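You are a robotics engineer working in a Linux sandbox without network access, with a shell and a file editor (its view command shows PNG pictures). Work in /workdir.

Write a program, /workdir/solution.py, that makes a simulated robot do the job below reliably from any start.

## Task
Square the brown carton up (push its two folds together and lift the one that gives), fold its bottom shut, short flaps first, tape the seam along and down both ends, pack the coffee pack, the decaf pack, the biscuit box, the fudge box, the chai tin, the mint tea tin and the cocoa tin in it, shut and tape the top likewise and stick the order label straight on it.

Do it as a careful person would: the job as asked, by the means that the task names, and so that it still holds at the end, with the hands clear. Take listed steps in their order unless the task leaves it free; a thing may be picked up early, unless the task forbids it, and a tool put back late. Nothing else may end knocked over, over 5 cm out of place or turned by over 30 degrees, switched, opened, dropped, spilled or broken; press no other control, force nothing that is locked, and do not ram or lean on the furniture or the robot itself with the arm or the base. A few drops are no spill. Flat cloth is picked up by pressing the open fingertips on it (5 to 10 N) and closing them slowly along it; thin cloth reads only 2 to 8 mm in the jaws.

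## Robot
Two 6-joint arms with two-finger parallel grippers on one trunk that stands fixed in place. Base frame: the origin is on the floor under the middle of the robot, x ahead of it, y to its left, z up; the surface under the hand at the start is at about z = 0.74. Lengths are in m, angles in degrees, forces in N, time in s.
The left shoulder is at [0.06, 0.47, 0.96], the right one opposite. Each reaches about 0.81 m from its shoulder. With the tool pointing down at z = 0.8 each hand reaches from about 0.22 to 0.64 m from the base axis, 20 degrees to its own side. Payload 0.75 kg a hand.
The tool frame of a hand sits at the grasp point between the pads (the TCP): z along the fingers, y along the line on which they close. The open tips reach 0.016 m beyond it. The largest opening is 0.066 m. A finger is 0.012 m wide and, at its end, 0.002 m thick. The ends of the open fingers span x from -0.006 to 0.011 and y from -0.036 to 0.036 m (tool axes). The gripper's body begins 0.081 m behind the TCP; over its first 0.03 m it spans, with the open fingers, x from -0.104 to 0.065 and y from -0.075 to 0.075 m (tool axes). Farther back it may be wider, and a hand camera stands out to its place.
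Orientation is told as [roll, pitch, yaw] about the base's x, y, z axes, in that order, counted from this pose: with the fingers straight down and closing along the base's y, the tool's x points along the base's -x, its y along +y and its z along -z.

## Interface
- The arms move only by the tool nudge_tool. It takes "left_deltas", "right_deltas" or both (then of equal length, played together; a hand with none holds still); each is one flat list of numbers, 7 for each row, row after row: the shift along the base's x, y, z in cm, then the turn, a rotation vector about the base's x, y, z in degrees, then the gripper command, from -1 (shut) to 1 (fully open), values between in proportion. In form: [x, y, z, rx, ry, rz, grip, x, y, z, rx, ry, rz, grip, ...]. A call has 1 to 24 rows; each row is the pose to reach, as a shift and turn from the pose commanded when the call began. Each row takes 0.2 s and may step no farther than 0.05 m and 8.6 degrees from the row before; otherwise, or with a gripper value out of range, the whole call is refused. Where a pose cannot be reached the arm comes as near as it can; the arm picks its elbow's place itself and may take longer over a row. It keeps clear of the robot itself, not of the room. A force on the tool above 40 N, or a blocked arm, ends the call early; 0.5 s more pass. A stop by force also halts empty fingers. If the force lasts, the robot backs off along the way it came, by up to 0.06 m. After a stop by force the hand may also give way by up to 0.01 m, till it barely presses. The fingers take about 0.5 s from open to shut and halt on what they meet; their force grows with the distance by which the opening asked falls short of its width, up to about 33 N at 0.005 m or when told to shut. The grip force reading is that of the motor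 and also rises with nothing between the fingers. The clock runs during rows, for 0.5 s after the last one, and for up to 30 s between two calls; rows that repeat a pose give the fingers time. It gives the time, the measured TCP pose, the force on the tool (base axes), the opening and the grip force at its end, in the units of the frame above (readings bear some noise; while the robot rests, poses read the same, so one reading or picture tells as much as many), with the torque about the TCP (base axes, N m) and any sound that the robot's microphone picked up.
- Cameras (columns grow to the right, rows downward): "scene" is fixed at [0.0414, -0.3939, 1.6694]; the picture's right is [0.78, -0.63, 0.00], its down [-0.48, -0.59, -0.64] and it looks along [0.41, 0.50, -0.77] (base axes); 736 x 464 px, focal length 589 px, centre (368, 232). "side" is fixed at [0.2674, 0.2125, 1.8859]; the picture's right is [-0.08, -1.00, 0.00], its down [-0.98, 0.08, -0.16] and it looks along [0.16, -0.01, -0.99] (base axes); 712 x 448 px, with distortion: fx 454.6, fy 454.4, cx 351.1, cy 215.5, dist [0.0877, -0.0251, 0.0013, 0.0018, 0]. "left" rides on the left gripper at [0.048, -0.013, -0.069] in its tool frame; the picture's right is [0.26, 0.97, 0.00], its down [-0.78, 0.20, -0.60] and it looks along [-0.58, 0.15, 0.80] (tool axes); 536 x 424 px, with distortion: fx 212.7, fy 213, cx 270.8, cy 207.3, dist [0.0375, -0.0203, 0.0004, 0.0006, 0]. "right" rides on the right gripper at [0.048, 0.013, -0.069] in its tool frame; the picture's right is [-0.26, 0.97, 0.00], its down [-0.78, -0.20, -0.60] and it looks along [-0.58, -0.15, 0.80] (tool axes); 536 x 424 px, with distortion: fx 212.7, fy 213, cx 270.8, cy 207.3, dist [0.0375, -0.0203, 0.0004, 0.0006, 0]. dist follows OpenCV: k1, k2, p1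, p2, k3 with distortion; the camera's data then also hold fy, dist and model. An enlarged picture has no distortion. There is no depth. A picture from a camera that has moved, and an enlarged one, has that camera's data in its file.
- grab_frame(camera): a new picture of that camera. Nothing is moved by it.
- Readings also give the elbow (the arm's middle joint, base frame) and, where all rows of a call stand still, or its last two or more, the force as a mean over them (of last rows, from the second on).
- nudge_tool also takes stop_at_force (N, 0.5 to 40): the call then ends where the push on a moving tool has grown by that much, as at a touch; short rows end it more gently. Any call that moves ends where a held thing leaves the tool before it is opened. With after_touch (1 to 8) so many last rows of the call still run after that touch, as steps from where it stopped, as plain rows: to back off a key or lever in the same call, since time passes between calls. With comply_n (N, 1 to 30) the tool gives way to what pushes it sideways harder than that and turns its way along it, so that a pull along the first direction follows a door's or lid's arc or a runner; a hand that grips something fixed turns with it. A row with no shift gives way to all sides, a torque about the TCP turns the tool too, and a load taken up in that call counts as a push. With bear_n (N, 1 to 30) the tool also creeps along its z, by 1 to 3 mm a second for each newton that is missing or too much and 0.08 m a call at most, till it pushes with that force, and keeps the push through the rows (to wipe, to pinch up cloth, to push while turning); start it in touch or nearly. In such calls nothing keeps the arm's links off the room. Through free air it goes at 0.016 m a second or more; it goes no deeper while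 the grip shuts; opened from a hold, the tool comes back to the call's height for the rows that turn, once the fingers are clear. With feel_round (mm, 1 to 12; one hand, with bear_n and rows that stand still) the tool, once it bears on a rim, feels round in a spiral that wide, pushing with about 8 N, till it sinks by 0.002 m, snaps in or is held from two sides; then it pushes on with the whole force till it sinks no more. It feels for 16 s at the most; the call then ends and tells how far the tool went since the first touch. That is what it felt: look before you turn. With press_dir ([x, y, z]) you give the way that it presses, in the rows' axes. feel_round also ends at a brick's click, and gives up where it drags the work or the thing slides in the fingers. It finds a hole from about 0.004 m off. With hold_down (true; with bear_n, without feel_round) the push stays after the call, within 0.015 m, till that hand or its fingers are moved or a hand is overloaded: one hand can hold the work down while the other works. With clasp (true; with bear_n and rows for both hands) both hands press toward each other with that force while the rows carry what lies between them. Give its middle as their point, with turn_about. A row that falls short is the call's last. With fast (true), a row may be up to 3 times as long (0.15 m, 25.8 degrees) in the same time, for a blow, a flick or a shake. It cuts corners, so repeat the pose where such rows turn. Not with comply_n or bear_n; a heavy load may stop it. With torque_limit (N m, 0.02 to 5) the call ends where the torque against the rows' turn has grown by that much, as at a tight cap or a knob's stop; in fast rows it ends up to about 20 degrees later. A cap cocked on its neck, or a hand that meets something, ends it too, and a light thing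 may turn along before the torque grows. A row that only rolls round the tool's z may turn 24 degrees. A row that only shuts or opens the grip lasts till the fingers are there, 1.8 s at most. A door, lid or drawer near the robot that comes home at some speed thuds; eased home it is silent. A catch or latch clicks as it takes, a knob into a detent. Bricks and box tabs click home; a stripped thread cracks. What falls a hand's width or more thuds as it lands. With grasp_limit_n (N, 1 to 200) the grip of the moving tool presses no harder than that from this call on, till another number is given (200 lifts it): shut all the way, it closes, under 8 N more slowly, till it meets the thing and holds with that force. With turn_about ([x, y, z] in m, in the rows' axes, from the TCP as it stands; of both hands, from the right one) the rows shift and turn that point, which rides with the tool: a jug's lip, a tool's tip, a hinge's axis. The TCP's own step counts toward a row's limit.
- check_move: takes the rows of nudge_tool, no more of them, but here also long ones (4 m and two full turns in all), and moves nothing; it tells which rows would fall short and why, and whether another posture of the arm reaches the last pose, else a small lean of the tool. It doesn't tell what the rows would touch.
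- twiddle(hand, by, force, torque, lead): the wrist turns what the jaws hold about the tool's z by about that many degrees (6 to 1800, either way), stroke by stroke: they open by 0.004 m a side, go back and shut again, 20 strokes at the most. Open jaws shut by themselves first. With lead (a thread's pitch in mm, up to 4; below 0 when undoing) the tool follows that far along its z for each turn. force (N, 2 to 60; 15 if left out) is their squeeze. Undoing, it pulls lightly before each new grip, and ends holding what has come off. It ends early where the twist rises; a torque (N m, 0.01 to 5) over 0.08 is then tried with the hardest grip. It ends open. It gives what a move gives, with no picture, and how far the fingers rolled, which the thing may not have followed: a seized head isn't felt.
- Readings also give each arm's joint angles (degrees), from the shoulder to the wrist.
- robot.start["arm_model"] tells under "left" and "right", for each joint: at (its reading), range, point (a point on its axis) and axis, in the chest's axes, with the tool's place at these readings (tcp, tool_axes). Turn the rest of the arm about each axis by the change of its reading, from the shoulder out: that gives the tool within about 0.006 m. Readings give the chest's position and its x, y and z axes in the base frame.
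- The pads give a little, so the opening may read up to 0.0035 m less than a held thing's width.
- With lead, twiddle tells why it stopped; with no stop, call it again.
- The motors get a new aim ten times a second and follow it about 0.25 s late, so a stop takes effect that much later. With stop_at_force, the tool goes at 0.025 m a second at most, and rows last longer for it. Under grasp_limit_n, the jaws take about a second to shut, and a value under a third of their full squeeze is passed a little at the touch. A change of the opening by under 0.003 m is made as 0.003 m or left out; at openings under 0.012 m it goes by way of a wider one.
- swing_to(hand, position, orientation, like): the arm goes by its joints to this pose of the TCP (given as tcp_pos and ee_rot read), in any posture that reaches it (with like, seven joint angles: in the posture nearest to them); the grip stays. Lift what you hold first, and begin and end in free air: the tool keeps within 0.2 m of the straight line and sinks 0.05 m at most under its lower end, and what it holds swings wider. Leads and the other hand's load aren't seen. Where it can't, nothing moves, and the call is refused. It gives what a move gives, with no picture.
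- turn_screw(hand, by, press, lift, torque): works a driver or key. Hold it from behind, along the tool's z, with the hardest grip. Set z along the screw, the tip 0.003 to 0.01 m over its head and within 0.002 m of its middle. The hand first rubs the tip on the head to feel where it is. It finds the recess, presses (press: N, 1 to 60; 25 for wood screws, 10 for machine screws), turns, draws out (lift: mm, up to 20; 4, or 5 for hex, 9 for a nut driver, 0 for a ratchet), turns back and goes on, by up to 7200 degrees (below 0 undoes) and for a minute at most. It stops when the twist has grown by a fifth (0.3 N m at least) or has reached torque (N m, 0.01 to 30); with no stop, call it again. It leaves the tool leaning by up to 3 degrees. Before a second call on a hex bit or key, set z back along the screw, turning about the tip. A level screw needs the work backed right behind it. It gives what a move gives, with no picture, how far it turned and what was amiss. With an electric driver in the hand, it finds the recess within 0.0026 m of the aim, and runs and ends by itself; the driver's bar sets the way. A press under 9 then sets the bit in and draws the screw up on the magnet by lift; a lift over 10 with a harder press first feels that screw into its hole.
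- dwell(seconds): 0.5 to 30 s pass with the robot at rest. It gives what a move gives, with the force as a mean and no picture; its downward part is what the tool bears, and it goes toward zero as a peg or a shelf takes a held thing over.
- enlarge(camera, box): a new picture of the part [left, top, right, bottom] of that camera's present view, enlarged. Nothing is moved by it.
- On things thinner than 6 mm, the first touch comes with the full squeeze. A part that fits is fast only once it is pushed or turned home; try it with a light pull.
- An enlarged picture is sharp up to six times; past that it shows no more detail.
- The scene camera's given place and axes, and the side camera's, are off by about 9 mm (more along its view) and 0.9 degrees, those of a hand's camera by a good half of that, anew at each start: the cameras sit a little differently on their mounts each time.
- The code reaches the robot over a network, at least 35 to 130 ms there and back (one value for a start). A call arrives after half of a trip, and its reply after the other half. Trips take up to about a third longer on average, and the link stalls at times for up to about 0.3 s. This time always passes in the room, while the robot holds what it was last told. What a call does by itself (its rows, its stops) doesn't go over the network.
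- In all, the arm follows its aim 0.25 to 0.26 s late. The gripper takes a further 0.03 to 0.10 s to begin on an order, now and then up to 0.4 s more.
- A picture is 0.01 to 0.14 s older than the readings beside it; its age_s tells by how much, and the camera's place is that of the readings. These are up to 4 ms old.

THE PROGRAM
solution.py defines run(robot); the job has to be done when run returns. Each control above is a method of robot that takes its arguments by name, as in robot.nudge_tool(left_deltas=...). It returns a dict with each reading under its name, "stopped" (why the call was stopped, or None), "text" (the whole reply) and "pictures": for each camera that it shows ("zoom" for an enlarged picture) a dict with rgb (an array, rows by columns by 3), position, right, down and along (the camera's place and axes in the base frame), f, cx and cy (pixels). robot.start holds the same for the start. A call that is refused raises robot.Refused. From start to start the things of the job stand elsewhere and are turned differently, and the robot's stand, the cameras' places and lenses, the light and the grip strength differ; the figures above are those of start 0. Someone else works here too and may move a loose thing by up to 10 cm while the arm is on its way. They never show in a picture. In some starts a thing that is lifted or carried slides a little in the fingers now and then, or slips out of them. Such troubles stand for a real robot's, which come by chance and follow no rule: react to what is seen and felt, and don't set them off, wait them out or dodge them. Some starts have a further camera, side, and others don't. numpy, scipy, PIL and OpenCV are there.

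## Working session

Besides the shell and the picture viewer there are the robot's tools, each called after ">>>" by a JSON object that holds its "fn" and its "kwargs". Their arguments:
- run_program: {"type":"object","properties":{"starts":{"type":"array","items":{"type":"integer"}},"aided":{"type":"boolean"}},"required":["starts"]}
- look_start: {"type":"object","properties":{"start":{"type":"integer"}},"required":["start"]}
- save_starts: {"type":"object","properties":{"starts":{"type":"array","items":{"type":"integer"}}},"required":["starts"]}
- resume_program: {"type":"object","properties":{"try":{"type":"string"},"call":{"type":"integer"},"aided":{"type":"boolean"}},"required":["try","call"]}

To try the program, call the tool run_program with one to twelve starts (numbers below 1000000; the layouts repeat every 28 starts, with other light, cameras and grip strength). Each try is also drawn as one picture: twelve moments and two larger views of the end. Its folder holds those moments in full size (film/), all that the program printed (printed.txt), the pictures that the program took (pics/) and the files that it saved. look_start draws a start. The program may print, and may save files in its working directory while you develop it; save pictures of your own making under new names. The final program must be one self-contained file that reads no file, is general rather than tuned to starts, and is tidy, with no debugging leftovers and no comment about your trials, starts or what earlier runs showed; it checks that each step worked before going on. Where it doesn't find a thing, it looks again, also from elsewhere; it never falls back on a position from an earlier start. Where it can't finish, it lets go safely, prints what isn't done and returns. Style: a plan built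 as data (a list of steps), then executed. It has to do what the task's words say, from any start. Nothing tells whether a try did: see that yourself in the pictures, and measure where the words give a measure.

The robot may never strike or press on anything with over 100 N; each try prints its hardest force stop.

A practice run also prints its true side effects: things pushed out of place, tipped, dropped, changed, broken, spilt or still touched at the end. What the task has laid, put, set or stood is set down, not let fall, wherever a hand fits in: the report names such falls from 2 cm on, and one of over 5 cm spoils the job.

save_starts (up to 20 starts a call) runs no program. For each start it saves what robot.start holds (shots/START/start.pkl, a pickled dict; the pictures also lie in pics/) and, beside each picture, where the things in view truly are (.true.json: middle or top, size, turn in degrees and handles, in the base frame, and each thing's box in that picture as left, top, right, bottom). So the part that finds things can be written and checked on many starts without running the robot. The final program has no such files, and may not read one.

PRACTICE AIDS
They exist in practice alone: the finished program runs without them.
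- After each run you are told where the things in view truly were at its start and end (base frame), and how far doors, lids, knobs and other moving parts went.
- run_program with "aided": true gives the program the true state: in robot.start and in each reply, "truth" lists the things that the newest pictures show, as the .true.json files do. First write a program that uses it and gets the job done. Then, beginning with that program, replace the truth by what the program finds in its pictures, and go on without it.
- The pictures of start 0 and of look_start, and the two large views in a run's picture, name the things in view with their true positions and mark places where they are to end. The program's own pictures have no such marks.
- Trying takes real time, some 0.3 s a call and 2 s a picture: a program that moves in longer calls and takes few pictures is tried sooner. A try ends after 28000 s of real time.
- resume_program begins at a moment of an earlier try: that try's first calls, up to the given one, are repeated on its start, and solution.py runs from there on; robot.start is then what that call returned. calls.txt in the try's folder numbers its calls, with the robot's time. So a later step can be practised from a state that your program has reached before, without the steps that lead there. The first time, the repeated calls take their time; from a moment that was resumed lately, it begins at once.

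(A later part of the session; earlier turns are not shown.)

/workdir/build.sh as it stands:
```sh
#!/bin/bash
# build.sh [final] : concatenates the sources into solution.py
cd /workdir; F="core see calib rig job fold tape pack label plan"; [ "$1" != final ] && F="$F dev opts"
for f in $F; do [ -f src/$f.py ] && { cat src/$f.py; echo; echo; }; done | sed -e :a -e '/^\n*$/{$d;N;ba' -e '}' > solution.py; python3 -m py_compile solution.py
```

View /workdir/v/a.png

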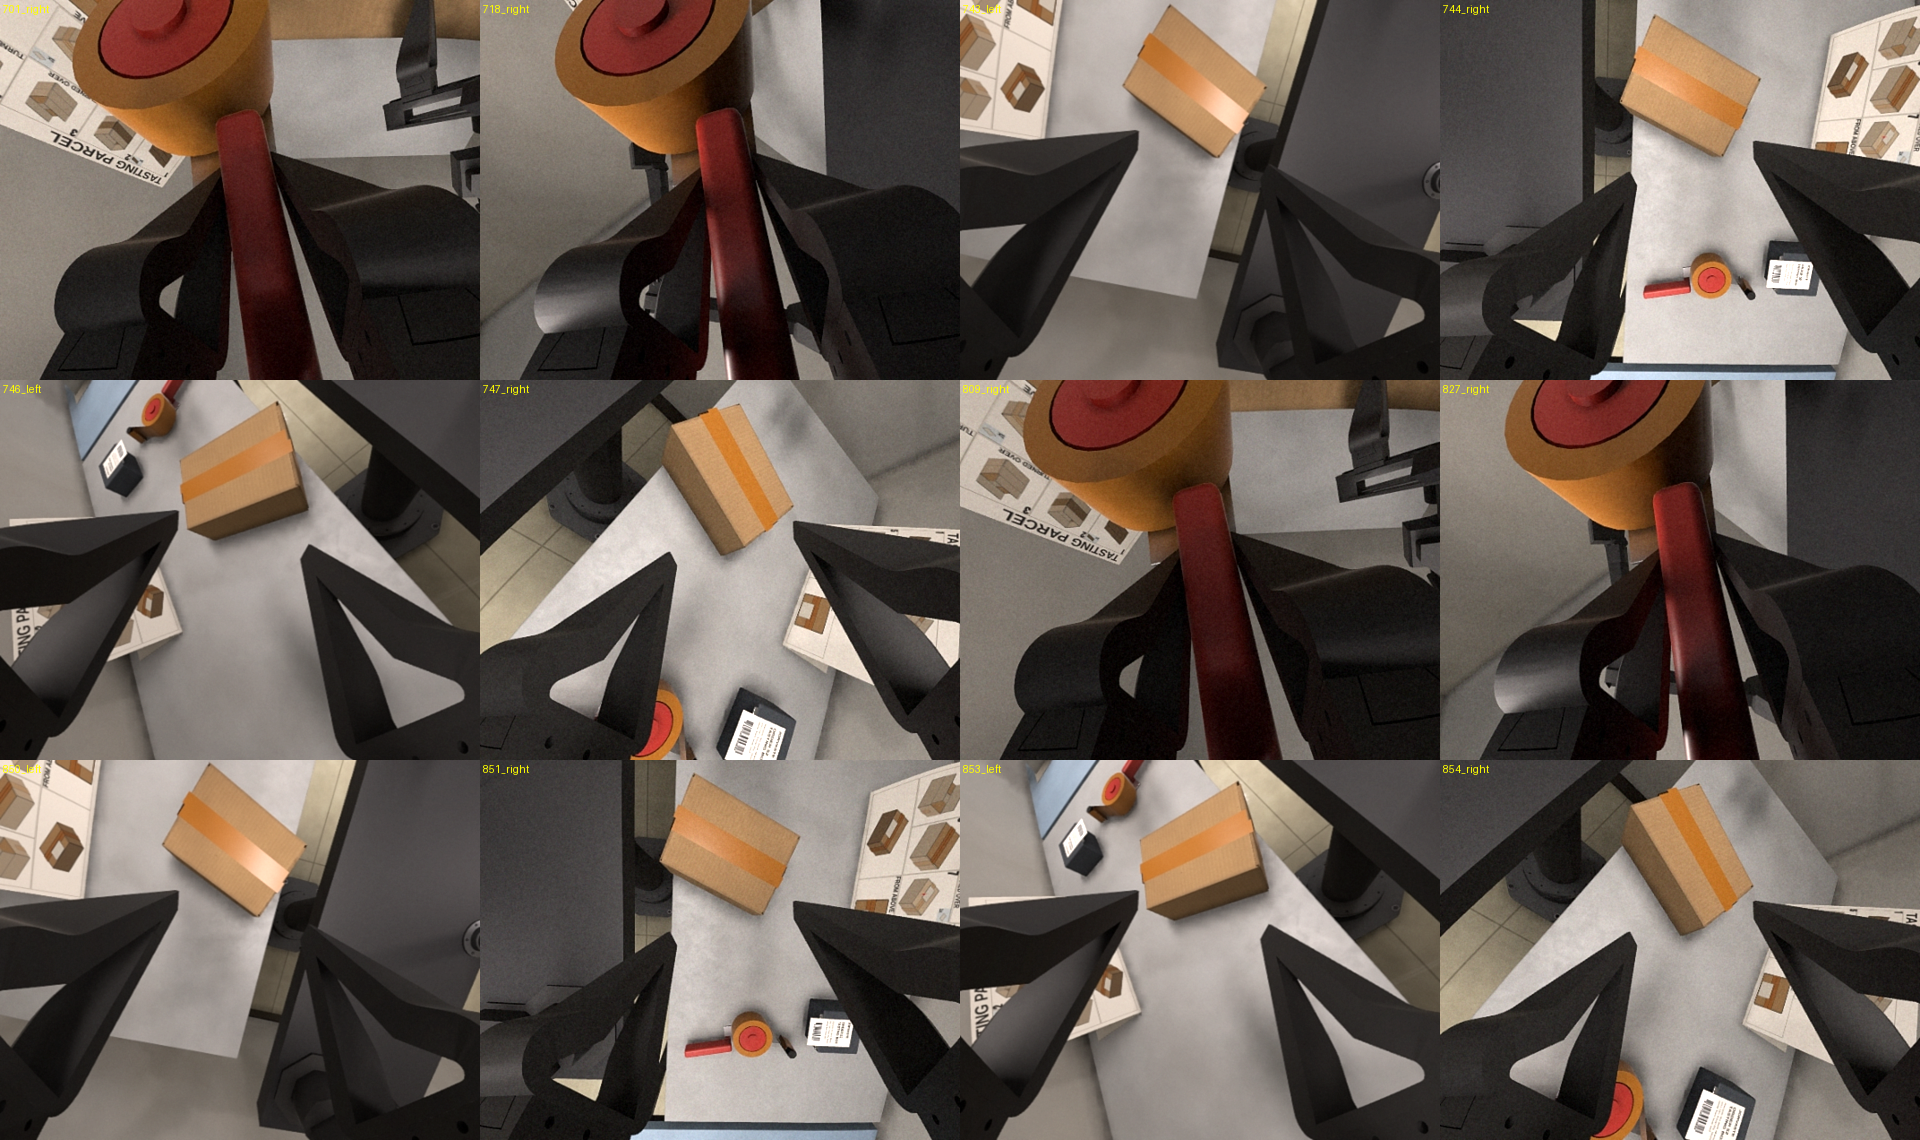

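```bash
cd /workdir; grep -n -A32 "^def taped_share" src/see.py; grep -n -A12 "def are_folded" src/*.py; grep -n -A40 "^class View" src/see.py; cat off.py; grep -n "^SEAM" src/*.py
```

```text
472:def taped_share(views, top, line):
473-    """The share of some points in the top's frame that show tape: it is redder than the card on both sides."""
474-    def redness(view, side):
475-        rgb = np.mean([view.at(view.light, view.project(top @ (np.array(line) + y * Y))) for y in side + np.linspace(-0.008, 0.008, 5)], 0)
476-        return np.log((rgb[:, 0] + 0.01) / (rgb[:, 1] + 0.01))
477-    shown = [view.sees(top @ line) & (redness(view, 0) > np.maximum(redness(view, 0.048), redness(view, -0.048)) + 0.055) for view in views]
478-    return float(np.mean(np.any(shown, 0)))
src/fold.py:268:    def are_folded(self, flaps, least):
src/fold.py-269-        return self.carton.state[flaps].min() > least
src/fold.py-270-
src/fold.py-271-    def trap_short(self):
src/fold.py-272-        """Wedges the springy short flaps down and folds one long flap over them, which then keeps them in."""
src/fold.py-273-        rig, left, right, carton = self.rig, self.left, self.right, self.carton
src/fold.py-274-        wedge = lambda: carton.top @ fingertip(vec(0.052, 0.015, -0.008), rot(Y, -20) @ tool_axes(lean(12, 90), -X), -0.034)
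src/fold.py-275-
src/fold.py-276-        def hand(fold):
src/fold.py-277-            pose = max((fingertip(vec(0.097, (WIDTH + BOARD) / 2, 0.055), tool_axes(lean(45, 180), roll * Y)) for roll in (1, -1)), key=lambda p: p.R[2, 0])
src/fold.py-278-            return carton.top @ pose.turned(X, fold, Y * (WIDTH + BOARD) / 2)
src/fold.py-279-
src/fold.py-280-        first = lambda: hand(carton.state[LONG[0]])
6:class View:
7-    """A picture with the camera that took it."""
8-
9-    def __init__(self, data, arm=None):
10-        self.rgb = np.ascontiguousarray(data["rgb"])
11-        R = np.column_stack([data["right"], data["down"], data["along"]])
12-        self.pose = self.told = Pose(data["position"], Rotation.from_matrix(R).as_matrix())
13-        self.K = np.array([[data["f"], 0, data["cx"]], [0, data.get("fy", data["f"]), data["cy"]], [0, 0, 1.0]])
14-        self.dist = np.array(data.get("dist", np.zeros(5)), float)
15-        self.size = np.array(self.rgb.shape[1::-1])
16-        self.clear = np.ones(self.rgb.shape[:2], bool)
17-        self.arm, self.masks = arm, {}
18-        if arm:
19-            self.joints = arm.joints
20-            self.in_hand = arm.told.inv() @ self.told
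21-            self.tool = arm.chain(arm.joints)[2].inv() @ arm.told
22-            self.place()
23-
24-    def place(self):
25-        """Puts a hand camera where the arm's calibration says it was."""
26-        arm = self.arm
27-        self.pose = arm.chain(self.joints + arm.offsets)[2] @ self.tool @ arm.lens @ self.in_hand
28-
29-    def grey(self):
30-        """Samples of the table's colour."""
31-        grid = np.array([[x, y, TABLE] for x in np.arange(0.3, 0.62, 0.01) for y in np.arange(-0.6, 0.6, 0.01)])
32-        rgb = self.at(self.rgb, self.project(grid[self.sees(grid)])).astype(float)
33-        return rgb[(rgb.min(1) > 0.75 * rgb.max(1)) & (rgb.max(1) > 45)]
34-
35-    def balance(self, grey):
36-        """Scales the colours so that the table is 1 in each."""
37-        self.light = cv2.GaussianBlur((self.rgb / grey).astype(np.float32), (0, 0), 0.7)
38-        self.hsv = cv2.cvtColor(self.light, cv2.COLOR_RGB2HSV)
39-
40-    def at(self, picture, pixels):
41-        px = np.clip(pixels.astype(int), 0, self.size - 1)
42-        return picture[px[:, 1], px[:, 0]]
43-
44-    def sees(self, points, margin=2):
45-        c, px = self.pose.inv() @ points, self.project(points)
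46-        ahead = c[:, 2] > 0.55 * np.hypot(c[:, 0], c[:, 1]) + 0.01
import sys,pickle,json,glob,os,types,time
exec(''.join(open(f'/workdir/src/{n}.py').read()+'\n' for n in 'core see calib rig job fold tape pack label plan'.split() if os.path.exists(f'/workdir/src/{n}.py')))
from PIL import Image
np.set_printoptions(precision=4, suppress=True, linewidth=200)
def ints(v): return '(' + ','.join(str(int(round(float(x)))) for x in v) + ')'
start=pickle.load(open('/workdir/shots/0/start.pkl','rb'))
job=Job(types.SimpleNamespace(start=start)); L,R=job.arms; rig=job.rig; carton=job.carton
def load(f):
    d=pickle.load(open(f,'rb')); V=[]
    for s in d['views']:
        v=View.__new__(View); v.rgb=cv2.imdecode(s['jpg'],1); v.pose=Pose(*s['pose']); v.K,v.dist=s['K'],s['dist']; v.size=np.array(v.rgb.shape[1::-1]); v.masks={}
        v.clear=np.unpackbits(s['clear'])[:v.size.prod()].reshape(v.size[::-1])>0; v.balance(s['grey']); v.arm=L if s['arm']=='left' else R; v.hand=Pose(*s['tool']); V.append(v)
    carton.lying=d['carton'][1]
    if d['carton'][0] is not None: carton.arrange(d['carton'][0])
    for t in job.things:
        if d['things'][t.name] is not None and len(d['things'][t.name])==3: t.arrange(d['things'][t.name])
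    return V,d
def draw(v,*things,gain=1.3):
    im=np.clip(v.rgb*float(gain),0,255).astype(np.uint8)
    for t in things:
        for p in t.pieces:
            for _,E in p.parts:
                for a,b,*_ in E:
                    P=p.pose@np.linspace(a,b,6)
                    if ((v.pose.inv()@P)[:,2]>0.01).all(): cv2.polylines(im,[np.int32((v.project(P)-0.5)*16)],False,(0,255,255),1,cv2.LINE_AA,4)
    return im
def sheet(ims,cols=3,scale=1.0):
    ims=list(ims); ims+=[ims[0]*0]*(-len(ims)%cols)
    Image.fromarray(cv2.resize(np.vstack([np.hstack(ims[i:i+cols]) for i in range(0,len(ims),cols)]),None,fx=scale,fy=scale,interpolation=cv2.INTER_AREA)).save('/workdir/v/a.png')
def why(arm,pose):
    (q,_),span=arm.postures(pose); hull=pose@HAND_HULL
    v={'lo%d'%np.argmin(q-JOINT_RANGE[:,0]):(q-JOINT_RANGE[:,0]).min(),'hi%d'%np.argmin(JOINT_RANGE[:,1]-q):(JOINT_RANGE[:,1]-q).min(),'sing':q[4]-8,'span':(UPPER_ARM+FOREARM-0.003-span)/0.003,'beam':np.maximum(hull[:,0]-BEAM_FRONT,hull[:,2]-BEAM_TOP).min()/0.003}
    k=min(v,key=v.get); return '%s:%d'%(k,v[k])
src/see.py:234:SEAM = np.array([[x, 0, BOARD / 2] for x in np.linspace(-0.11, 0.11, 23)])
```

```bash
cd /workdir; cat src/job.py
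```

```text
# ---------------------------------------------------------------- the job: looking

# pairs of places from which the two hands look round: x, y, z and turns about x, y, z from pointing down
SURVEY = [((0.36, 0.39, 0.91, -40, -5, 90), (0.51, -0.01, 0.95, 35, -30, 75)),
          ((0.46, 0.13, 1.11, -50, -30, 90), (0.47, -0.44, 0.92, 35, 5, 90)),
          ((0.40, 0.12, 0.94, 15, -30, 60), (0.30, -0.41, 0.94, 25, -20, 90)),
          ((0.43, 0.22, 0.90, -50, 20, 0), (0.49, -0.41, 0.91, 45, -10, 0)),
          ((0.44, 0.16, 0.90, 0, -10, -90), (0.45, -0.25, 1.00, 45, -25, -90)),
          ((0.30, 0.24, 0.92, -20, -30, -90), (0.33, -0.36, 1.03, 0, -15, 0)),
          ((0.36, 0.32, 0.90, -40, -20, -15), (0.45, -0.03, 0.92, 40, 5, 30)),
          ((0.36, 0.35, 1.03, 0, -10, 0), (0.35, -0.02, 0.99, 5, -25, 30))]
# the table, the beam that carries the arms, and what stands at the table's back
ROOM = [(Pose((0.5, 0, TABLE - 0.1)), (1.2, 2.4, 0.2)), (Pose((0, 0, 0.7)), (0.3, 1.2, 0.28)), (Pose((0.86, 0.1, 0.87)), (0.2, 0.7, 0.26))]
UNSEEN = (Pose((0.5, 0, TABLE)), (0.6, 1.6, 0.16))  # what may stand on the table before it has been looked over
# places from which a hand looks at the carton (ahead of it, to the hand's side of it, height), each with others in its stead
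OVER = ((-0.03, 0.14, 1.26), (-0.04, 0.16, 1.22), (-0.05, 0.18, 1.2), (-0.1, 0.24, 1.2))
BESIDE = ((-0.04, 0.3, 1.14), (-0.04, 0.3, 1.08), (-0.06, 0.24, 1.16), (-0.1, 0.36, 1.1), (0, 0.36, 1.05))
AHEAD = ((0.12, 0.24, 1.14), (0.12, 0.24, 1.08), (0.1, 0.26, 1.04), (0.06, 0.3, 1.08), (0, 0.36, 1.05))
BEHIND = ((-0.18, 0.17, 1.18), (-0.16, 0.18, 1.14), (-0.14, 0.2, 1.1), (-0.14, 0.3, 1.1))
SPOT = vec(0.39, -0.05)  # where both hands reach all round the carton


class Eyes:
    """Keeps track of where the things are."""

    def __init__(self, robot):
        self.rig = Rig(robot, self.obstacles)
        self.arms = self.left, self.right = self.rig.arms
        self.carton, self.gun, self.label = Carton(), Gun(), order_label()
        self.goods = {item.name: item for item in goods()}
        self.things = [self.gun, self.label, *self.goods.values()]
        self.gun_home = self.held = self.holding = None
        self.attempt, self.extra, self.veer = 0, 0.0, np.zeros(3)

    def obstacles(self, *but):
        if self.carton.pose is None:
            return ROOM + [UNSEEN]
        return ROOM + [block for thing in [self.carton] + self.things if thing not in but for block in thing.bulk()]

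    def lookalikes(self):
        """The outlines of the things on the table that may show in the colour of card."""
        return [thing.pose @ outline for thing, outline in
                [(self.gun, drum(0.062, 0.055, (0.036, 0.0085, 0))), (self.gun, block((0.09, 0.08, 0.055), (0.115, -0.025, 0)))]
                + [(item, block(item.size + 0.008)) for item in self.goods.values()] if thing.pose and thing.on_table]

    def look_round(self):
        views = []
        for pair in SURVEY:
            poses = [Pose(p[:3], rot(X, p[3]) @ rot(Y, p[4]) @ rot(Z, p[5]) @ DOWN) for p in pair]
            self.rig.travel({arm: [pose, pose] for arm, pose in zip(self.arms, poses)}, grip=1)
            views += [self.rig.look(arm) for arm in self.arms]
        return views

    def survey(self):
        """Looks the table over, finds the things and learns the arms' and cameras' errors from them."""
        views, flat = self.look_round() + (self.look_over() if self.attempt else []), flat_carton()
        for arm in self.arms:
            study_hand(arm, [view for view in views if view.arm is arm])
        calibrate(self.arms, views, self.gun, flat, list(self.goods.values()))
        for arm in self.arms:
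            arm.read(self.rig.reply)
            arm.aim = arm.pose
        for thing in [flat] + self.things:
            if thing.pose is None:
                self.pick_out(thing, views, BENCH)
        if flat.pose is None:
            raise Failed("the carton isn't found")
        flat.arrange(vec(*flat.state[:2], wrap(flat.state[2], 180)))
        self.carton.arrange(np.r_[(flat.pose @ (Y * WIDTH / 2))[:2], flat.state[2], FLAT, np.zeros(8)])
        for thing in self.things:
            if thing.pose is None:
                self.find(thing)
        self.gun_home = self.gun.state

    def are_found(self):
        return self.gun_home is not None

    def pick_out(self, thing, views, area):
        """Searches an area for a thing, in all its stances if it has fallen; leaves it as it was thought to be unless it is found."""
        known = thing.stance, thing.state, thing.pose
        others = [other for other in self.things if other is not thing and other.pose and other.on_table]
        avoid = [(other.pose @ other.foot, other.size[1] / 2 + 0.012) for other in others]
        if self.carton.pose and not self.carton.lying and thing in self.things:
            avoid += [(self.carton.pose @ (x * X), 0.1) for x in (-0.04, 0.04)]

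        def best_fit(stance):
            thing.rest(stance)
            place, fit = search(views, thing, area, avoid)
            if known[2]:
                place[2] = known[1][2] + wrap(place[2] - known[1][2], thing.period)
            thing.arrange(place)
            return refine(views, thing) if fit > 0.45 else 0.0, (stance, thing.state, thing.pose)

        fit, found = best_fit(thing.stance)
        for stance in [stance for stance in thing.stances if stance != known[0] and thing.has_fallen and fit < 0.75]:
            other_fit, other = best_fit(stance)
            if other_fit > max(fit + 0.05, 0.55):
                fit, found = other_fit, other
        stance, thing.state, thing.pose = found if fit > 0.45 else known
        thing.rest(stance)
        return fit > 0.45

    def confirm(self, thing, views):
        """Updates a thing's place from fresh pictures; false if they don't show it thereabouts."""
        known = thing.state
        if thing is self.carton:
            sigma = np.r_[0.02, 0.02, 6, np.zeros(9)]
            stays = match(views, thing, sigma, self.lookalikes()) > 0.8 - 0.05 * self.attempt
            stays = stays and np.all(np.abs(thing.state - known) <= sigma * 0.7)
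            thing.arrange(known)
            return stays
        if refine(views, thing) > 0.7:
            return True
        thing.arrange(known)
        return self.pick_out(thing, views, around(known, 0.13))

    def seek(self, thing):
        """Looks for a thing where it was, from several sides, and then all over the table; gives whether it is found."""
        if thing.pose:
            target = thing.pose @ (Z * thing.size[2])
            for arm in sorted(self.arms, key=lambda arm: norm(arm.shoulder - target)):
                for swing in (0, 50, -50):
                    toward = rot(Z, swing) @ unit((arm.shoulder - target) * vec(1, 1, 0))
                    pose = self.rig.vantage(arm, target, [target + out * toward + up * Z for out, up in ((0.08, 0.25), (0.18, 0.25), (0.2, 0.35))])
                    if pose:
                        self.rig.travel({arm: [pose, pose]}, grip=1)
                        if self.pick_out(thing, [self.rig.look(arm)], around(thing.state, 0.15)):
                            return True
        return self.pick_out(thing, self.look_over(), BENCH)

    def find(self, thing):
        if thing is self.carton:
            self.watch()
        elif not self.seek(thing):
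            raise Failed("the %s isn't found" % thing.name)

    def look_over(self):
        """Pictures of the whole table from high up."""
        views = []
        for arm in self.arms:
            for x, y in ((0.6, 0.05), (0.3, 0.05), (0.33, 0.5), (0.6, 0.45)):
                target = vec(x, y * arm.side, TABLE)
                pose = self.rig.vantage(arm, target, [vec(0.6 * x + 0.12, (0.5 * y + 0.17) * arm.side, z) for z in (1.16, 1.1, 1.2)])
                if pose:
                    self.rig.travel({arm: [pose, pose]}, grip=1)
                    views.append(self.rig.look(arm))
        return views

    def stand_back(self, *arms, eyes=BESIDE):
        """Takes hands to where they are out of the way and see the carton; gives those that get there."""
        target = self.carton.pose.p + 0.02 * Z
        poses = {arm: self.rig.vantage(arm, target, [vec(target[0] + x, target[1] + y * arm.side, z) for x, y, z in eyes]) for arm in arms}
        paths = {arm: [pose, pose] for arm, pose in poses.items() if pose}
        if paths:
            self.rig.travel(paths, grip=1)
        return list(paths)

    def watch(self, *arms):
        """Looks at the carton and fits its place and its folds; gives the pictures."""
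        carton, arms = self.carton, arms or self.arms
        look = lambda eyes: [self.rig.look(arm) for arm in self.stand_back(*arms, eyes=eyes)]
        known, over = carton.state, look(OVER)
        sigma = np.r_[0.04, 0.04, 12, 30 if carton.lying else 3, np.zeros(4), np.full(4, 0 if carton.lying else 20)]
        for eyes in (BESIDE, AHEAD, BEHIND):
            views = over + look(eyes)
            for turn in (0, 35, -35, 70, -70) if views else ():
                carton.arrange(known + turn * (np.arange(12) == 2))
                if match(views, carton, sigma, self.lookalikes()) > 0.85 and refine(views, carton, sigma / 4) > 0.55:
                    return views
            carton.arrange(known)
        raise Failed("the carton isn't as it should be")

    def stays(self, thing, paths, sure):
        """Takes open hands along {arm: [pose, ...]} as long as a look from each pose shows a thing where it was.

        Once its place is sure, a look that doesn't make it out is let pass.
        """
        first = thing.pose
        for poses in zip(*paths.values()):
            self.rig.travel({arm: [pose] for arm, pose in zip(paths, poses)}, grip=1)
            self.rig.settle(*paths, within=0.003)
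            for _ in range(3):
                last = thing.pose
                if not (self.confirm(thing, [self.rig.look(arm) for arm in paths]) or sure):
                    self.find(thing)
                    return False
                if last.is_near(thing.pose, 0.004, 3):
                    break
            if not first.is_near(thing.pose, 0.015, 8):
                return False
        return True

    def approach(self, thing, plan):
        """Brings the hands to where they begin on a thing; `plan` gives their paths and whatever else it has chosen, which is handed on."""
        found_unmoved = 0
        for _ in range(5):
            paths, choice = plan()
            before = thing.pose
            if self.stays(thing, paths, found_unmoved > 1):
                return choice
            found_unmoved = found_unmoved + 1 if before.is_near(thing.pose, 0.006, 3) else 0
        raise Failed("the %s doesn't stay put" % thing.name)

    def set_down(self, arm, pose, opening, speed=0.05):
        """Lowers what a hand holds onto what is to bear it, and opens the jaws so far."""
        thing, arm.weight = arm.holds, 0.0
        self.rig.push(arm, pose, speed=speed, hold=1)
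        thing.on_table = True
        arm.carry()
        self.rig.grip(arm, opening, hold=2)


def best_of(options, what):
    """The choice with the highest score among (score, choice); a score of None rules it out."""
    options = [option for option in options if option[0] is not None]
    if not options:
        raise Failed("there is no way to " + what)
    return max(options, key=lambda option: option[0])[1]


def ease(arm, poses, room=None, enough=10.0):
    """How much an arm has to spare at the tightest of some poses, up to enough; None if it can't take them all."""
    spare = enough
    for pose in poses:
        spare = min(spare, arm.slack(pose))
        if spare < 1:
            return None
    if np.abs(np.diff([arm.postures(pose)[0][0] for pose in poses], axis=0)).max(initial=0) > 140:
        return None
    if room:
        spare = min(spare, min(room(pose) for pose in poses) / 0.001 + 1)
    return spare if spare >= 1 else None


def less(score, cost):
    return None if score is None else score - cost
```

```bash
cd /workdir; cp opts_full.py src/opts.py; ./build.sh; rm -f states/*
```

```text
(no output)
```

>>> {"fn": "run_program", "kwargs": {"starts": [137,146,147,148], "aided": true}}

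```text
start 137: the program ran to its end; ended at 1176 s after 763 calls; force stops 1, the hardest at 40 N; side effects: none; picture: runs/220_start137/film.png
truly, at the start (base frame, m): coffee pack middle [0.323, 0.192, 0.757], turned 1.0 degrees; brown carton inside top [0.446, -0.131, 0.828], turned -95.0 degrees; decaf pack middle [0.688, 0.142, 0.757], turned 93.0 degrees; biscuit box middle [0.431, 0.329, 0.755], turned -100.0 degrees; fudge box middle [0.675, -0.145, 0.754], turned 84.0 degrees; chai tin middle [0.312, 0.287, 0.758], turned 22.0 degrees; mint tea tin middle [0.521, 0.335, 0.758], turned 108.0 degrees; cocoa tin middle [0.497, 0.224, 0.758], turned -13.0 degrees; order label middle [0.695, -0.47, 0.815], turned -90.0 degrees; brown carton front bottom flap middle [0.397, -0.126, 0.742], turned to 0.0 degrees (shut 90.0, open 0.0); brown carton left bottom flap middle [0.404, -0.091, 0.749], turned to 0.0 degrees (shut 90.0, open 0.0); brown carton back bottom flap middle [0.381, -0.295, 0.752], turned to 0.0 degrees (shut 90.0, open 0.0); brown carton left wall middle [0.494, -0.1, 0.749], turned to 2.0 degrees (shut 90.0, open 0.0); brown carton back wall middle [0.475, -0.304, 0.752], turned to 178.0 degrees (shut 90.0, open 0.0); brown carton front top flap middle [0.584, -0.144, 0.742], turned to 0.0 degrees (shut 90.0, open 0.0); brown carton left top flap middle [0.583, -0.108, 0.749], turned to 0.0 degrees (shut 90.0, open 0.0)
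truly, at the end (base frame, m): brown carton middle [0.43, 0.026, 0.792], turned -19.0 degrees; coffee pack middle [0.382, 0.015, 0.764], turned -19.0 degrees; brown carton inside top [0.402, -0.056, 0.748], turned -19.0 degrees; decaf pack middle [0.482, -0.02, 0.764], turned 160.0 degrees; biscuit box middle [0.338, -0.1, 0.762], turned 161.0 degrees; fudge box middle [0.434, -0.133, 0.761], turned 160.0 degrees; chai tin middle [0.467, -0.08, 0.765], turned -111.0 degrees; mint tea tin middle [0.407, -0.061, 0.761], turned 71.0 degrees; cocoa tin middle [0.358, -0.042, 0.765], turned -20.0 degrees; order label middle [0.388, -0.094, 0.845], turned -109.0 degrees; brown carton back top flap middle [0.394, -0.099, 0.843], turned to 90.2 degrees (shut 90.0, open 0.0); brown carton front top flap middle [0.416, -0.015, 0.843], turned to 90.2 degrees (shut 90.0, open 0.0); brown carton right top flap middle [0.479, -0.084, 0.839], turned to 90.0 degrees (shut 90.0, open 0.0); brown carton back wall middle [0.379, -0.14, 0.792], turned to 92.3 degrees (shut 90.0, open 0.0); brown carton left top flap middle [0.331, -0.03, 0.839], turned to 90.0 degrees (shut 90.0, open 0.0); brown carton right wall middle [0.52, -0.097, 0.792], turned to 87.7 degrees (shut 90.0, open 0.0)
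truly, parts that move: brown carton front bottom flap turns from 90 (shut) to 0 (open) degrees: 0 at the start, 0 to 90.4 on the way, 90 at the end; brown carton left bottom flap turns from 90 (shut) to 0 (open) degrees: 0 at the start, 0 to 154.2 on the way, 89.7 at the end; brown carton back bottom flap turns from 90 (shut) to 0 (open) degrees: 0 at the start, -0.5 to 90.4 on the way, 90 at the end; brown carton left wall turns from 90 (shut) to 0 (open) degrees: 2 at the start, 2 to 135 on the way, 87.7 at the end; brown carton back wall turns from 90 (shut) to 0 (open) degrees: 178 at the start, 45 to 178 on the way, 92.3 at the end; brown carton front top flap turns from 90 (shut) to 0 (open) degrees: 0 at the start, -0.2 to 90.3 on the way, 90.2 at the end; brown carton left top flap turns from 90 (shut) to 0 (open) degrees: 0 at the start, 0 to 129.5 on the way, 90 at the end; brown carton back top flap turns from 90 (shut) to 0 (open) degrees: 0 at the start, -0.4 to 90.3 on the way, 90.2 at the end

start 146: the program ran to its end; ended at 1045 s after 715 calls; force stops 0; side effects: none; picture: runs/220_start146/film.png
truly, at the start (base frame, m): brown carton middle [0.5, -0.035, 0.742], turned -90.0 degrees; coffee pack middle [0.401, 0.21, 0.757], turned 21.0 degrees; brown carton inside top [0.455, -0.035, 0.828], turned -90.0 degrees; decaf pack middle [0.561, 0.382, 0.757], turned -132.0 degrees; biscuit box middle [0.56, 0.18, 0.755], turned -88.0 degrees; fudge box middle [0.663, 0.158, 0.754], turned 84.0 degrees; chai tin middle [0.681, 0.352, 0.758], turned -111.0 degrees; mint tea tin middle [0.443, 0.369, 0.758], turned 122.0 degrees; cocoa tin middle [0.357, 0.319, 0.758], turned 59.0 degrees; order label middle [0.745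, -0.42, 0.815], turned -90.0 degrees; brown carton front bottom flap middle [0.406, -0.035, 0.742], turned to 0.0 degrees (shut 90.0, open 0.0); brown carton back bottom flap middle [0.406, -0.205, 0.752], turned to 0.0 degrees (shut 90.0, open 0.0); brown carton left bottom flap middle [0.41, 0.0, 0.749], turned to 0.0 degrees (shut 90.0, open 0.0); brown carton left wall middle [0.5, 0.0, 0.749], turned to 2.0 degrees (shut 90.0, open 0.0); brown carton back wall middle [0.5, -0.205, 0.752], turned to 178.0 degrees (shut 90.0, open 0.0); brown carton left top flap middle [0.59, 0.0, 0.749], turned to 0.0 degrees (shut 90.0, open 0.0)
truly, at the end (base frame, m): brown carton middle [0.434, 0.028, 0.792], turned -22.0 degrees; coffee pack middle [0.382, 0.021, 0.764], turned -21.0 degrees; decaf pack middle [0.479, -0.018, 0.764], turned 158.0 degrees; biscuit box middle [0.336, -0.094, 0.762], turned -22.0 degrees; fudge box middle [0.435, -0.131, 0.761], turned 158.0 degrees; chai tin middle [0.46, -0.08, 0.765], turned -112.0 degrees; mint tea tin middle [0.406, -0.057, 0.761], turned 68.0 degrees; cocoa tin middle [0.356, -0.035, 0.765], turned 69.0 degrees; order label middle [0.392, -0.094, 0.845], turned -111.0 degrees; brown carton front top flap middle [0.418, -0.012, 0.843], turned to 90.2 degrees (shut 90.0, open 0.0); brown carton back top flap middle [0.388, -0.094, 0.843], turned to 90.2 degrees (shut 90.0, open 0.0); brown carton left top flap middle [0.33, -0.024, 0.839], turned to 90.0 degrees (shut 90.0, open 0.0); brown carton right top flap middle [0.476, -0.083, 0.839], turned to 90.0 degrees (shut 90.0, open 0.0); brown carton back wall middle [0.373, -0.134, 0.792], turned to 90.9 degrees (shut 90.0, open 0.0); brown carton left wall middle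 [0.29, -0.009, 0.792], turned to 89.1 degrees (shut 90.0, open 0.0); brown carton right wall middle [0.517, -0.098, 0.792], turned to 89.1 degrees (shut 90.0, open 0.0)
truly, parts that move: brown carton front bottom flap turns from 90 (shut) to 0 (open) degrees: 0 at the start, 0 to 90.5 on the way, 90 at the end; brown carton back bottom flap turns from 90 (shut) to 0 (open) degrees: 0 at the start, -0.2 to 90.5 on the way, 90 at the end; brown carton left bottom flap turns from 90 (shut) to 0 (open) degrees: 0 at the start, 0 to 154.6 on the way, 89.7 at the end; brown carton left wall turns from 90 (shut) to 0 (open) degrees: 2 at the start, 2 to 135 on the way, 89.1 at the end; brown carton back wall turns from 90 (shut) to 0 (open) degrees: 178 at the start, 45 to 178 on the way, 90.9 at the end; brown carton left top flap turns from 90 (shut) to 0 (open) degrees: 0 at the start, 0 to 129.5 on the way, 90 at the end; brown carton front top flap turns from 90 (shut) to 0 (open) degrees: 0 at the start, 0 to 90.3 on the way, 90.2 at the end; brown carton back top flap turns from 90 (shut) to 0 (open) degrees: 0 at the start, -1.9 to 90.3 on the way, 90.2 at the end

start 147: the program ran to its end; ended at 1139 s after 787 calls; force stops 0; side effects: none; picture: runs/220_start147/film.png
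truly, at the start (base frame, m): brown carton middle [0.432, 0.075, 0.742], turned -86.0 degrees; coffee pack middle [0.333, 0.344, 0.757], turned 131.0 degrees; brown carton inside top [0.388, 0.072, 0.828], turned -86.0 degrees; decaf pack middle [0.618, 0.335, 0.757], turned 42.0 degrees; biscuit box middle [0.638, 0.468, 0.755], turned -9.0 degrees; fudge box middle [0.505, 0.384, 0.754], turned 35.0 degrees; chai tin middle [0.315, 0.532, 0.758], turned 121.0 degrees; mint tea tin middle [0.458, 0.472, 0.758], turned 82.0 degrees; cocoa tin middle [0.638, 0.169, 0.758], turned -173.0 degrees; order label middle [0.725, -0.273, 0.815], turned -116.0 degrees; brown carton back bottom flap middle [0.351, -0.101, 0.752], turned to 0.0 degrees (shut 90.0, open 0.0); brown carton back wall middle [0.444, -0.095, 0.752], turned to 178.0 degrees (shut 90.0, open 0.0); brown carton front bottom flap middle [0.339, 0.068, 0.742], turned to 0.0 degrees (shut 90.0, open 0.0); brown carton right bottom flap middle [0.357, -0.136, 0.745], turned to -0.0 degrees (shut 90.0, open 0.0); brown carton left bottom flap middle [0.34, 0.103, 0.749], turned to 0.0 degrees (shut 90.0, open 0.0); brown carton right wall middle [0.447, -0.13, 0.745], turned to 2.0 degrees (shut 90.0, open 0.0)
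truly, at the end (base frame, m): brown carton middle [0.414, 0.023, 0.792], turned -21.0 degrees; coffee pack middle [0.363, 0.015, 0.764], turned 158.0 degrees; brown carton inside top [0.382, -0.057, 0.748], turned -21.0 degrees; decaf pack middle [0.458, -0.024, 0.764], turned -22.0 degrees; biscuit box middle [0.313, -0.096, 0.762], turned 157.0 degrees; fudge box middle [0.412, -0.135, 0.761], turned -21.0 degrees; chai tin middle [0.449, -0.086, 0.765], turned -24.0 degrees; mint tea tin middle [0.387, -0.064, 0.761], turned -23.0 degrees; cocoa tin middle [0.337, -0.039, 0.765], turned -22.0 degrees; order label middle [0.37, -0.098, 0.845], turned -112.0 degrees; brown carton back top flap middle [0.372, -0.1, 0.843], turned to 90.2 degrees (shut 90.0, open 0.0); brown carton front top flap middle [0.398, -0.017, 0.843], turned to 90.2 degrees (shut 90.0, open 0.0); red tape gun middle [0.412, -0.328, 0.769], turned 10.0 degrees; brown carton right top flap middle [0.458, -0.089, 0.839], turned to 90.0 degrees (shut 90.0, open 0.0); brown carton back wall middle [0.356, -0.14, 0.792], turned to 92.2 degrees (shut 90.0, open 0.0); brown carton left top flap middle [0.312, -0.028, 0.839], turned to 90.0 degrees (shut 90.0, open 0.0)
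truly, parts that move: brown carton back bottom flap turns from 90 (shut) to 0 (open) degrees: 0 at the start, -0.9 to 90.4 on the way, 90 at the end; brown carton back wall turns from 90 (shut) to 0 (open) degrees: 178 at the start, 45 to 178 on the way, 92.2 at the end; brown carton front bottom flap turns from 90 (shut) to 0 (open) degrees: 0 at the start, 0 to 90.4 on the way, 90 at the end; brown carton right bottom flap turns from 90 (shut) to 0 (open) degrees: -0 at the start, -0 to 152 on the way, 89.7 at the end; brown carton left bottom flap turns from 90 (shut) to 0 (open) degrees: 0 at the start, 0 to 154 on the way, 89.7 at the end; brown carton right wall turns from 90 (shut) to 0 (open) degrees: 2 at the start, 2 to 135 on the way, 87.8 at the end; brown carton back top flap turns from 90 (shut) to 0 (open) degrees: 0 at the start, -2.4 to 90.3 on the way, 90.2 at the end; brown carton front top flap turns from 90 (shut) to 0 (open) degrees: 0 at the start, 0 to 90.3 on the way, 90.2 at the end

start 148: the program ran to its end; ended at 1060 s after 736 calls; force stops 0; side effects: none; picture: runs/220_start148/film.png
truly, at the start (base frame, m): brown carton middle [0.364, 0.062, 0.742], turned -87.0 degrees; coffee pack middle [0.424, 0.532, 0.757], turned 76.0 degrees; brown carton inside top [0.319, 0.059, 0.828], turned -87.0 degrees; decaf pack middle [0.366, 0.347, 0.757], turned -56.0 degrees; biscuit box middle [0.618, 0.391, 0.755], turned 51.0 degrees; fudge box middle [0.477, 0.355, 0.754], turned 113.0 degrees; chai tin middle [0.338, 0.448, 0.758], turned 178.0 degrees; mint tea tin middle [0.64, 0.121, 0.758], turned 126.0 degrees; cocoa tin middle [0.471, 0.25, 0.758], turned 167.0 degrees; order label middle [0.641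, -0.274, 0.815], turned -75.0 degrees; brown carton front bottom flap middle [0.27, 0.056, 0.742], turned to 0.0 degrees (shut 90.0, open 0.0); brown carton left bottom flap middle [0.272, 0.092, 0.749], turned to 0.0 degrees (shut 90.0, open 0.0); brown carton back bottom flap middle [0.28, -0.113, 0.752], turned to 0.0 degrees (shut 90.0, open 0.0); brown carton left wall middle [0.362, 0.097, 0.749], turned to 2.0 degrees (shut 90.0, open 0.0); brown carton back wall middle [0.374, -0.108, 0.752], turned to 178.0 degrees (shut 90.0, open 0.0); brown carton right bottom flap middle [0.286, -0.148, 0.745], turned to -0.0 degrees (shut 90.0, open 0.0)
truly, at the end (base frame, m): brown carton middle [0.424, 0.029, 0.792], turned -21.0 degrees; coffee pack middle [0.375, 0.019, 0.764], turned -21.0 degrees; brown carton inside top [0.393, -0.052, 0.748], turned -21.0 degrees; decaf pack middle [0.48, -0.02, 0.764], turned -21.0 degrees; biscuit box middle [0.334, -0.097, 0.762], turned -21.0 degrees; fudge box middle [0.433, -0.132, 0.761], turned 159.0 degrees; chai tin middle [0.459, -0.08, 0.765], turned 69.0 degrees; mint tea tin middle [0.401, -0.055, 0.761], turned 160.0 degrees; order label middle [0.379, -0.093, 0.845], turned -110.0 degrees; brown carton back top flap middle [0.384, -0.095, 0.843], turned to 90.2 degrees (shut 90.0, open 0.0); brown carton front top flap middle [0.408, -0.011, 0.843], turned to 90.2 degrees (shut 90.0, open 0.0); brown carton left top flap middle [0.323, -0.024, 0.839], turned to 90.0 degrees (shut 90.0, open 0.0); brown carton right top flap middle [0.469, -0.082, 0.839], turned to 90.0 degrees (shut 90.0, open 0.0); red tape gun middle [0.412, -0.381, 0.769], turned 7.0 degrees; brown carton back wall middle [0.369, -0.136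, 0.792], turned to 92.3 degrees (shut 90.0, open 0.0); brown carton left wall middle [0.282, -0.011, 0.792], turned to 87.7 degrees (shut 90.0, open 0.0)
truly, parts that move: brown carton front bottom flap turns from 90 (shut) to 0 (open) degrees: 0 at the start, 0 to 90.4 on the way, 90 at the end; brown carton left bottom flap turns from 90 (shut) to 0 (open) degrees: 0 at the start, 0 to 155.2 on the way, 89.7 at the end; brown carton back bottom flap turns from 90 (shut) to 0 (open) degrees: 0 at the start, -3.8 to 90.4 on the way, 90 at the end; brown carton left wall turns from 90 (shut) to 0 (open) degrees: 2 at the start, 2 to 135 on the way, 87.7 at the end; brown carton back wall turns from 90 (shut) to 0 (open) degrees: 178 at the start, 45 to 178 on the way, 92.3 at the end; brown carton right bottom flap turns from 90 (shut) to 0 (open) degrees: -0 at the start, -0 to 152.6 on the way, 89.8 at the end; brown carton back top flap turns from 90 (shut) to 0 (open) degrees: 0 at the start, -0.7 to 90.3 on the way, 90.2 at the end; brown carton front top flap turns from 90 (shut) to 0 (open) degrees: 0 at the start, -0.4 to 90.3 on the way, 90.2 at the end
```

```bash
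cd /workdir; cp old/final_v5.py solution.py; for d in runs/220_*; do echo == $d; grep -n -E "taped share|snap|FAILED|check false|DONE|quit|Trace" $d/log.txt | cut -c1-170; done
```

```text
== runs/220_start137
33:  >> t=314.0 heard: snap
39:   taped share 1.00
40:   taped share 1.00
41:   taped share 1.00
53:   taped share 0.00
173:  >> t=1076.8 heard: snap
179:   taped share 1.00
180:   taped share 1.00
181:   taped share 1.00
192:ALL DONE t=1175 real 1528
== runs/220_start146
30:  >> t=278.0 heard: snap
36:   taped share 1.00
37:   taped share 1.00
38:   taped share 1.00
50:   taped share 0.00
163:  >> t=950.4 heard: snap
169:   taped share 1.00
170:   taped share 1.00
171:   taped share 1.00
183:ALL DONE t=1044 real 1324
== runs/220_start147
25:   FAILED t=240.6 | l p(344,-16,942) e(0,0,0) r0.0 F(1,-1,3) o66.0 | r p(383,-345,855) e(0,0,0) r0.0 F(-1,0,1) o0.0
32:STEP 5.5 check false t=265.4
47:  >> t=361.7 heard: snap
53:   taped share 1.00
54:   taped share 1.00
55:   taped share 1.00
67:   taped share 0.00
180:  >> t=1051.6 heard: snap
186:   taped share 1.00
187:   taped share 1.00
188:   taped share 1.00
200:ALL DONE t=1138 real 1445
== runs/220_start148
30:  >> t=267.5 heard: snap
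36:   taped share 1.00
37:   taped share 1.00
38:   taped share 1.00
52:   taped share 0.00
167:  >> t=975.5 heard: snap
173:   taped share 1.00
174:   taped share 1.00
175:   taped share 1.00
186:ALL DONE t=1059 real 1356
```

```bash
cd /workdir; for d in runs/220_* runs/215_*; do echo == $d $(grep -B1 "taped share" $d/log.txt | grep watch | sed 's/.* m0/m0/; s/est.*U/U/; s/|.*//'); done; sed -n 160,180p runs/220_start137/log.txt | cut -c1-200; grep -n ">>" runs/220_start137/log.txt | cut -c1-200; sed -n 20,34p runs/220_start147/log.txt | cut -c1-200; grep -n "^LONG\|^SHORT\|LONG *=" src/*.py
```

```text
== runs/220_start137 m0.98 q0.86 n4 U(85,85,87,87) m0.99 q0.91 n4 U(0,2,-1,1) m0.97 q0.92 n4 U(86,82,84,89)
== runs/220_start146 m0.97 q0.86 n4 U(87,87,90,88) m0.99 q0.83 n4 U(-1,1,0,0) m0.97 q0.89 n4 U(83,85,89,84)
== runs/220_start147 m0.98 q0.83 n4 U(84,89,86,89) m0.98 q0.93 n4 U(1,2,-1,0) m0.96 q0.90 n4 U(88,89,88,87)
== runs/220_start148 m0.99 q0.83 n4 U(83,86,85,87) m0.98 q0.96 n4 U(-2,2,1,0) m0.97 q0.90 n4 U(87,88,84,85)
== runs/215_start100 m0.98 q0.84 n4 U(82,87,86,87) m0.99 q0.87 n4 U(0,2,0,0) m0.97 q0.91 n4 U(87,88,87,86)
== runs/215_start101 m0.98 q0.85 n4 U(85,85,88,87) m0.98 q0.90 n4 U(-2,3,1,0) m0.96 q0.94 n4 U(89,91,89,90)
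== runs/215_start102 m0.98 q0.85 n4 U(85,83,86,87) m0.99 q0.87 n4 U(-2,2,0,1) m0.96 q0.89 n4 U(88,88,87,89)
== runs/215_start110 m0.98 q0.89 n4 U(85,87,88,83) m0.98 q0.88 n4 U(-1,2,0,0) m0.96 q0.91 n4 U(88,88,87,89)
== runs/215_start92
== runs/215_start93 m0.98 q0.79 n4 U(85,86,88,88) m0.98 q0.86 n4 U(1,2,-1,0) m0.96 q0.91 n4 U(88,88,84,83)
== runs/215_start94 m0.98 q0.86 n4 U(85,87,86,86) m0.99 q0.87 n4 U(-2,2,-1,2) m0.97 q0.88 n4 U(85,87,84,88)
== runs/215_start95 m0.98 q0.86 n4 U(85,86,88,85) m0.98 q0.89 n4 U(-1,1,-1,0) m0.97 q0.89 n4 U(89,85,84,82)
== runs/215_start96 m0.98 q0.87 n4 U(84,87,87,88) m0.99 q0.94 n4 U(-1,1,0,1) m0.96 q0.92 n4 U(87,88,85,91)
== runs/215_start97 m0.98 q0.87 n4 U(86,87,88,88) m0.98 q0.84 n4 U(0,2,-1,1) m0.96 q0.92 n4 U(88,89,88,89)
== runs/215_start98 m0.98 q0.88 n4 U(83,87,86,89) m0.99 q0.92 n4 U(0,1,-1,1) m0.97 q0.93 n4 U(88,88,87,84)
== runs/215_start99 m0.98 q0.82 n4 U(86,87,87,87) m0.98 q0.85 n4 U(0,1,-1,1) m0.97 q0.89 n4 U(83,85,84,85)
   watch t=998 m0.98 q0.97 n2 est (408,-57,793) y-19 sh88 U(90,89,88,85) | err(3,0,0) 0.4 up(0,0,10) phi88 bT=90 fB=90 fT=89 lB=90 lT=90
STEP 17.2 take_gun  t=997.7
   confirm True q0.91 tape(2,1,1)
   confirm True q0.88 tape(2,1,1)
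   check t=1016 q0.84 gun (0,1,1) [-0.6  5.8  1.2] err (1,1,0) yaw 1.1 tilt -0.4
STEP 17.3 tape  t=1015.9
   check t=1028 q0.83 gun (3,0,3) [-0.8  5.7  0.7] err (2,-1,1) yaw 0.7 tilt 0.4
   check t=1032 q0.84 gun (3,0,4) [-0.5  5.8  1.1] err (2,0,2) yaw 1.0 tilt 0.4
   check t=1033 q0.85 gun (2,0,3) [-0.6  5.7  1.4] err (2,-1,1) yaw 1.4 tilt 0.5
   check t=1034 q0.89 gun (3,0,4) [-0.4  5.7  2.6] err (2,-1,2) yaw 0.6 tilt 0.1
   check t=1036 q0.87 gun (3,-1,3) [-0.3  5.9  5.5] err (2,-1,1) yaw 0.8 tilt 0.2
   check t=1043 q0.82 gun (6,-1,5) [-0.3  5.2  1.4] err (2,0,1) yaw 1.0 tilt 0.4
   check t=1067 q0.72 gun (5,-1,5) [-0.1  5.3  0.7] err (1,-1,-2) yaw 0.6 tilt 0.4
  >> t=1076.8 heard: snap
     t=1076.8 roller (-125,0,-31) tilt -0.1 skew -1.5 pitch 52 F(-4,2,3) load 5.0 o23.0 left (-3,-4,5) 
STEP 17.4 put_gun  t=1084.7
   set down t=1104.8 | r p(413,-554,769) e(-2,0,-2) r0.5 F(0,1,-1) o51.9
   confirm True q0.90 tape(2,1,0)
   watch t=1113 m0.97 q0.92 n4 est (408,-56,793) y-19 sh87 U(86,82,84,89) | err(3,1,1) -0.2 up(0,0,10) phi88 bT=90 fT=90 lT=90 rT=90
   taped share 1.00
   taped share 1.00
33:  >> t=314.0 heard: snap
159:  >> t=978.7 stopped in row 12 (left hand): the force on the tool passed its limit at 40 N (the readings are from after the stop); the commanded pose is now the measured one
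173:  >> t=1076.8 heard: snap
   watch t=227 m0.98 q0.87 n2 est (399,-51,877) y-18 sh92 U(87,89,90,90) | err(8,3,1) -0.2 up(0,0,-10) phi88 bB=90 fB=90 lB=93 rB=92
STEP 5.2 take_gun  t=227.4
   confirm True q0.90 tape(10,6,1)
   confirm True q0.88 tape(10,7,1)
  >> t=240.6 stopped in row 4 (right hand): the held thing left the tool; the commanded pose is now the measured one
   FAILED t=240.6 | l p(344,-16,942) e(0,0,0) r0.0 F(1,-1,3) o66.0 | r p(383,-345,855) e(0,0,0) r0.0 F(-1,0,1) o0.0
    est (399,-51,877) y-18 sh92 U(87,89,90,90) | err(8,4,1) -0.3 up(0,0,-10) phi88 bB=90 fB=90 rB=92
shut and tape the bottom: stopped in row 4 (right hand): the held thing left the tool; the commanded pose is now the measured one
   pick_out True q0.95 tape(10,5,1)
   watch t=258 m0.96 q0.89 n4 est (395,-51,877) y-19 sh92 U(84,54,89,54) | err(8,3,1) -0.0 up(0,0,-10) phi88 bB=53 fB=53 lB=93 rB=92
   recovered t=258
   watch t=265 m0.96 q0.88 n4 est (394,-51,877) y-19 sh92 U(82,54,87,54) | err(8,3,1) -0.3 up(0,0,-10) phi88 bB=53 fB=53 lB=93 rB=92
STEP 5.5 check false t=265.4
STEP 5.0 shift -18 t=265.4
STEP 5.1 fold_long  t=265.4
src/see.py:236:SHEAR, LOWER, UPPER, SHORT, LONG = 3, [4, 5, 6, 7], [8, 9, 10, 11], [8, 10], [9, 11]  # places in the carton's state
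```

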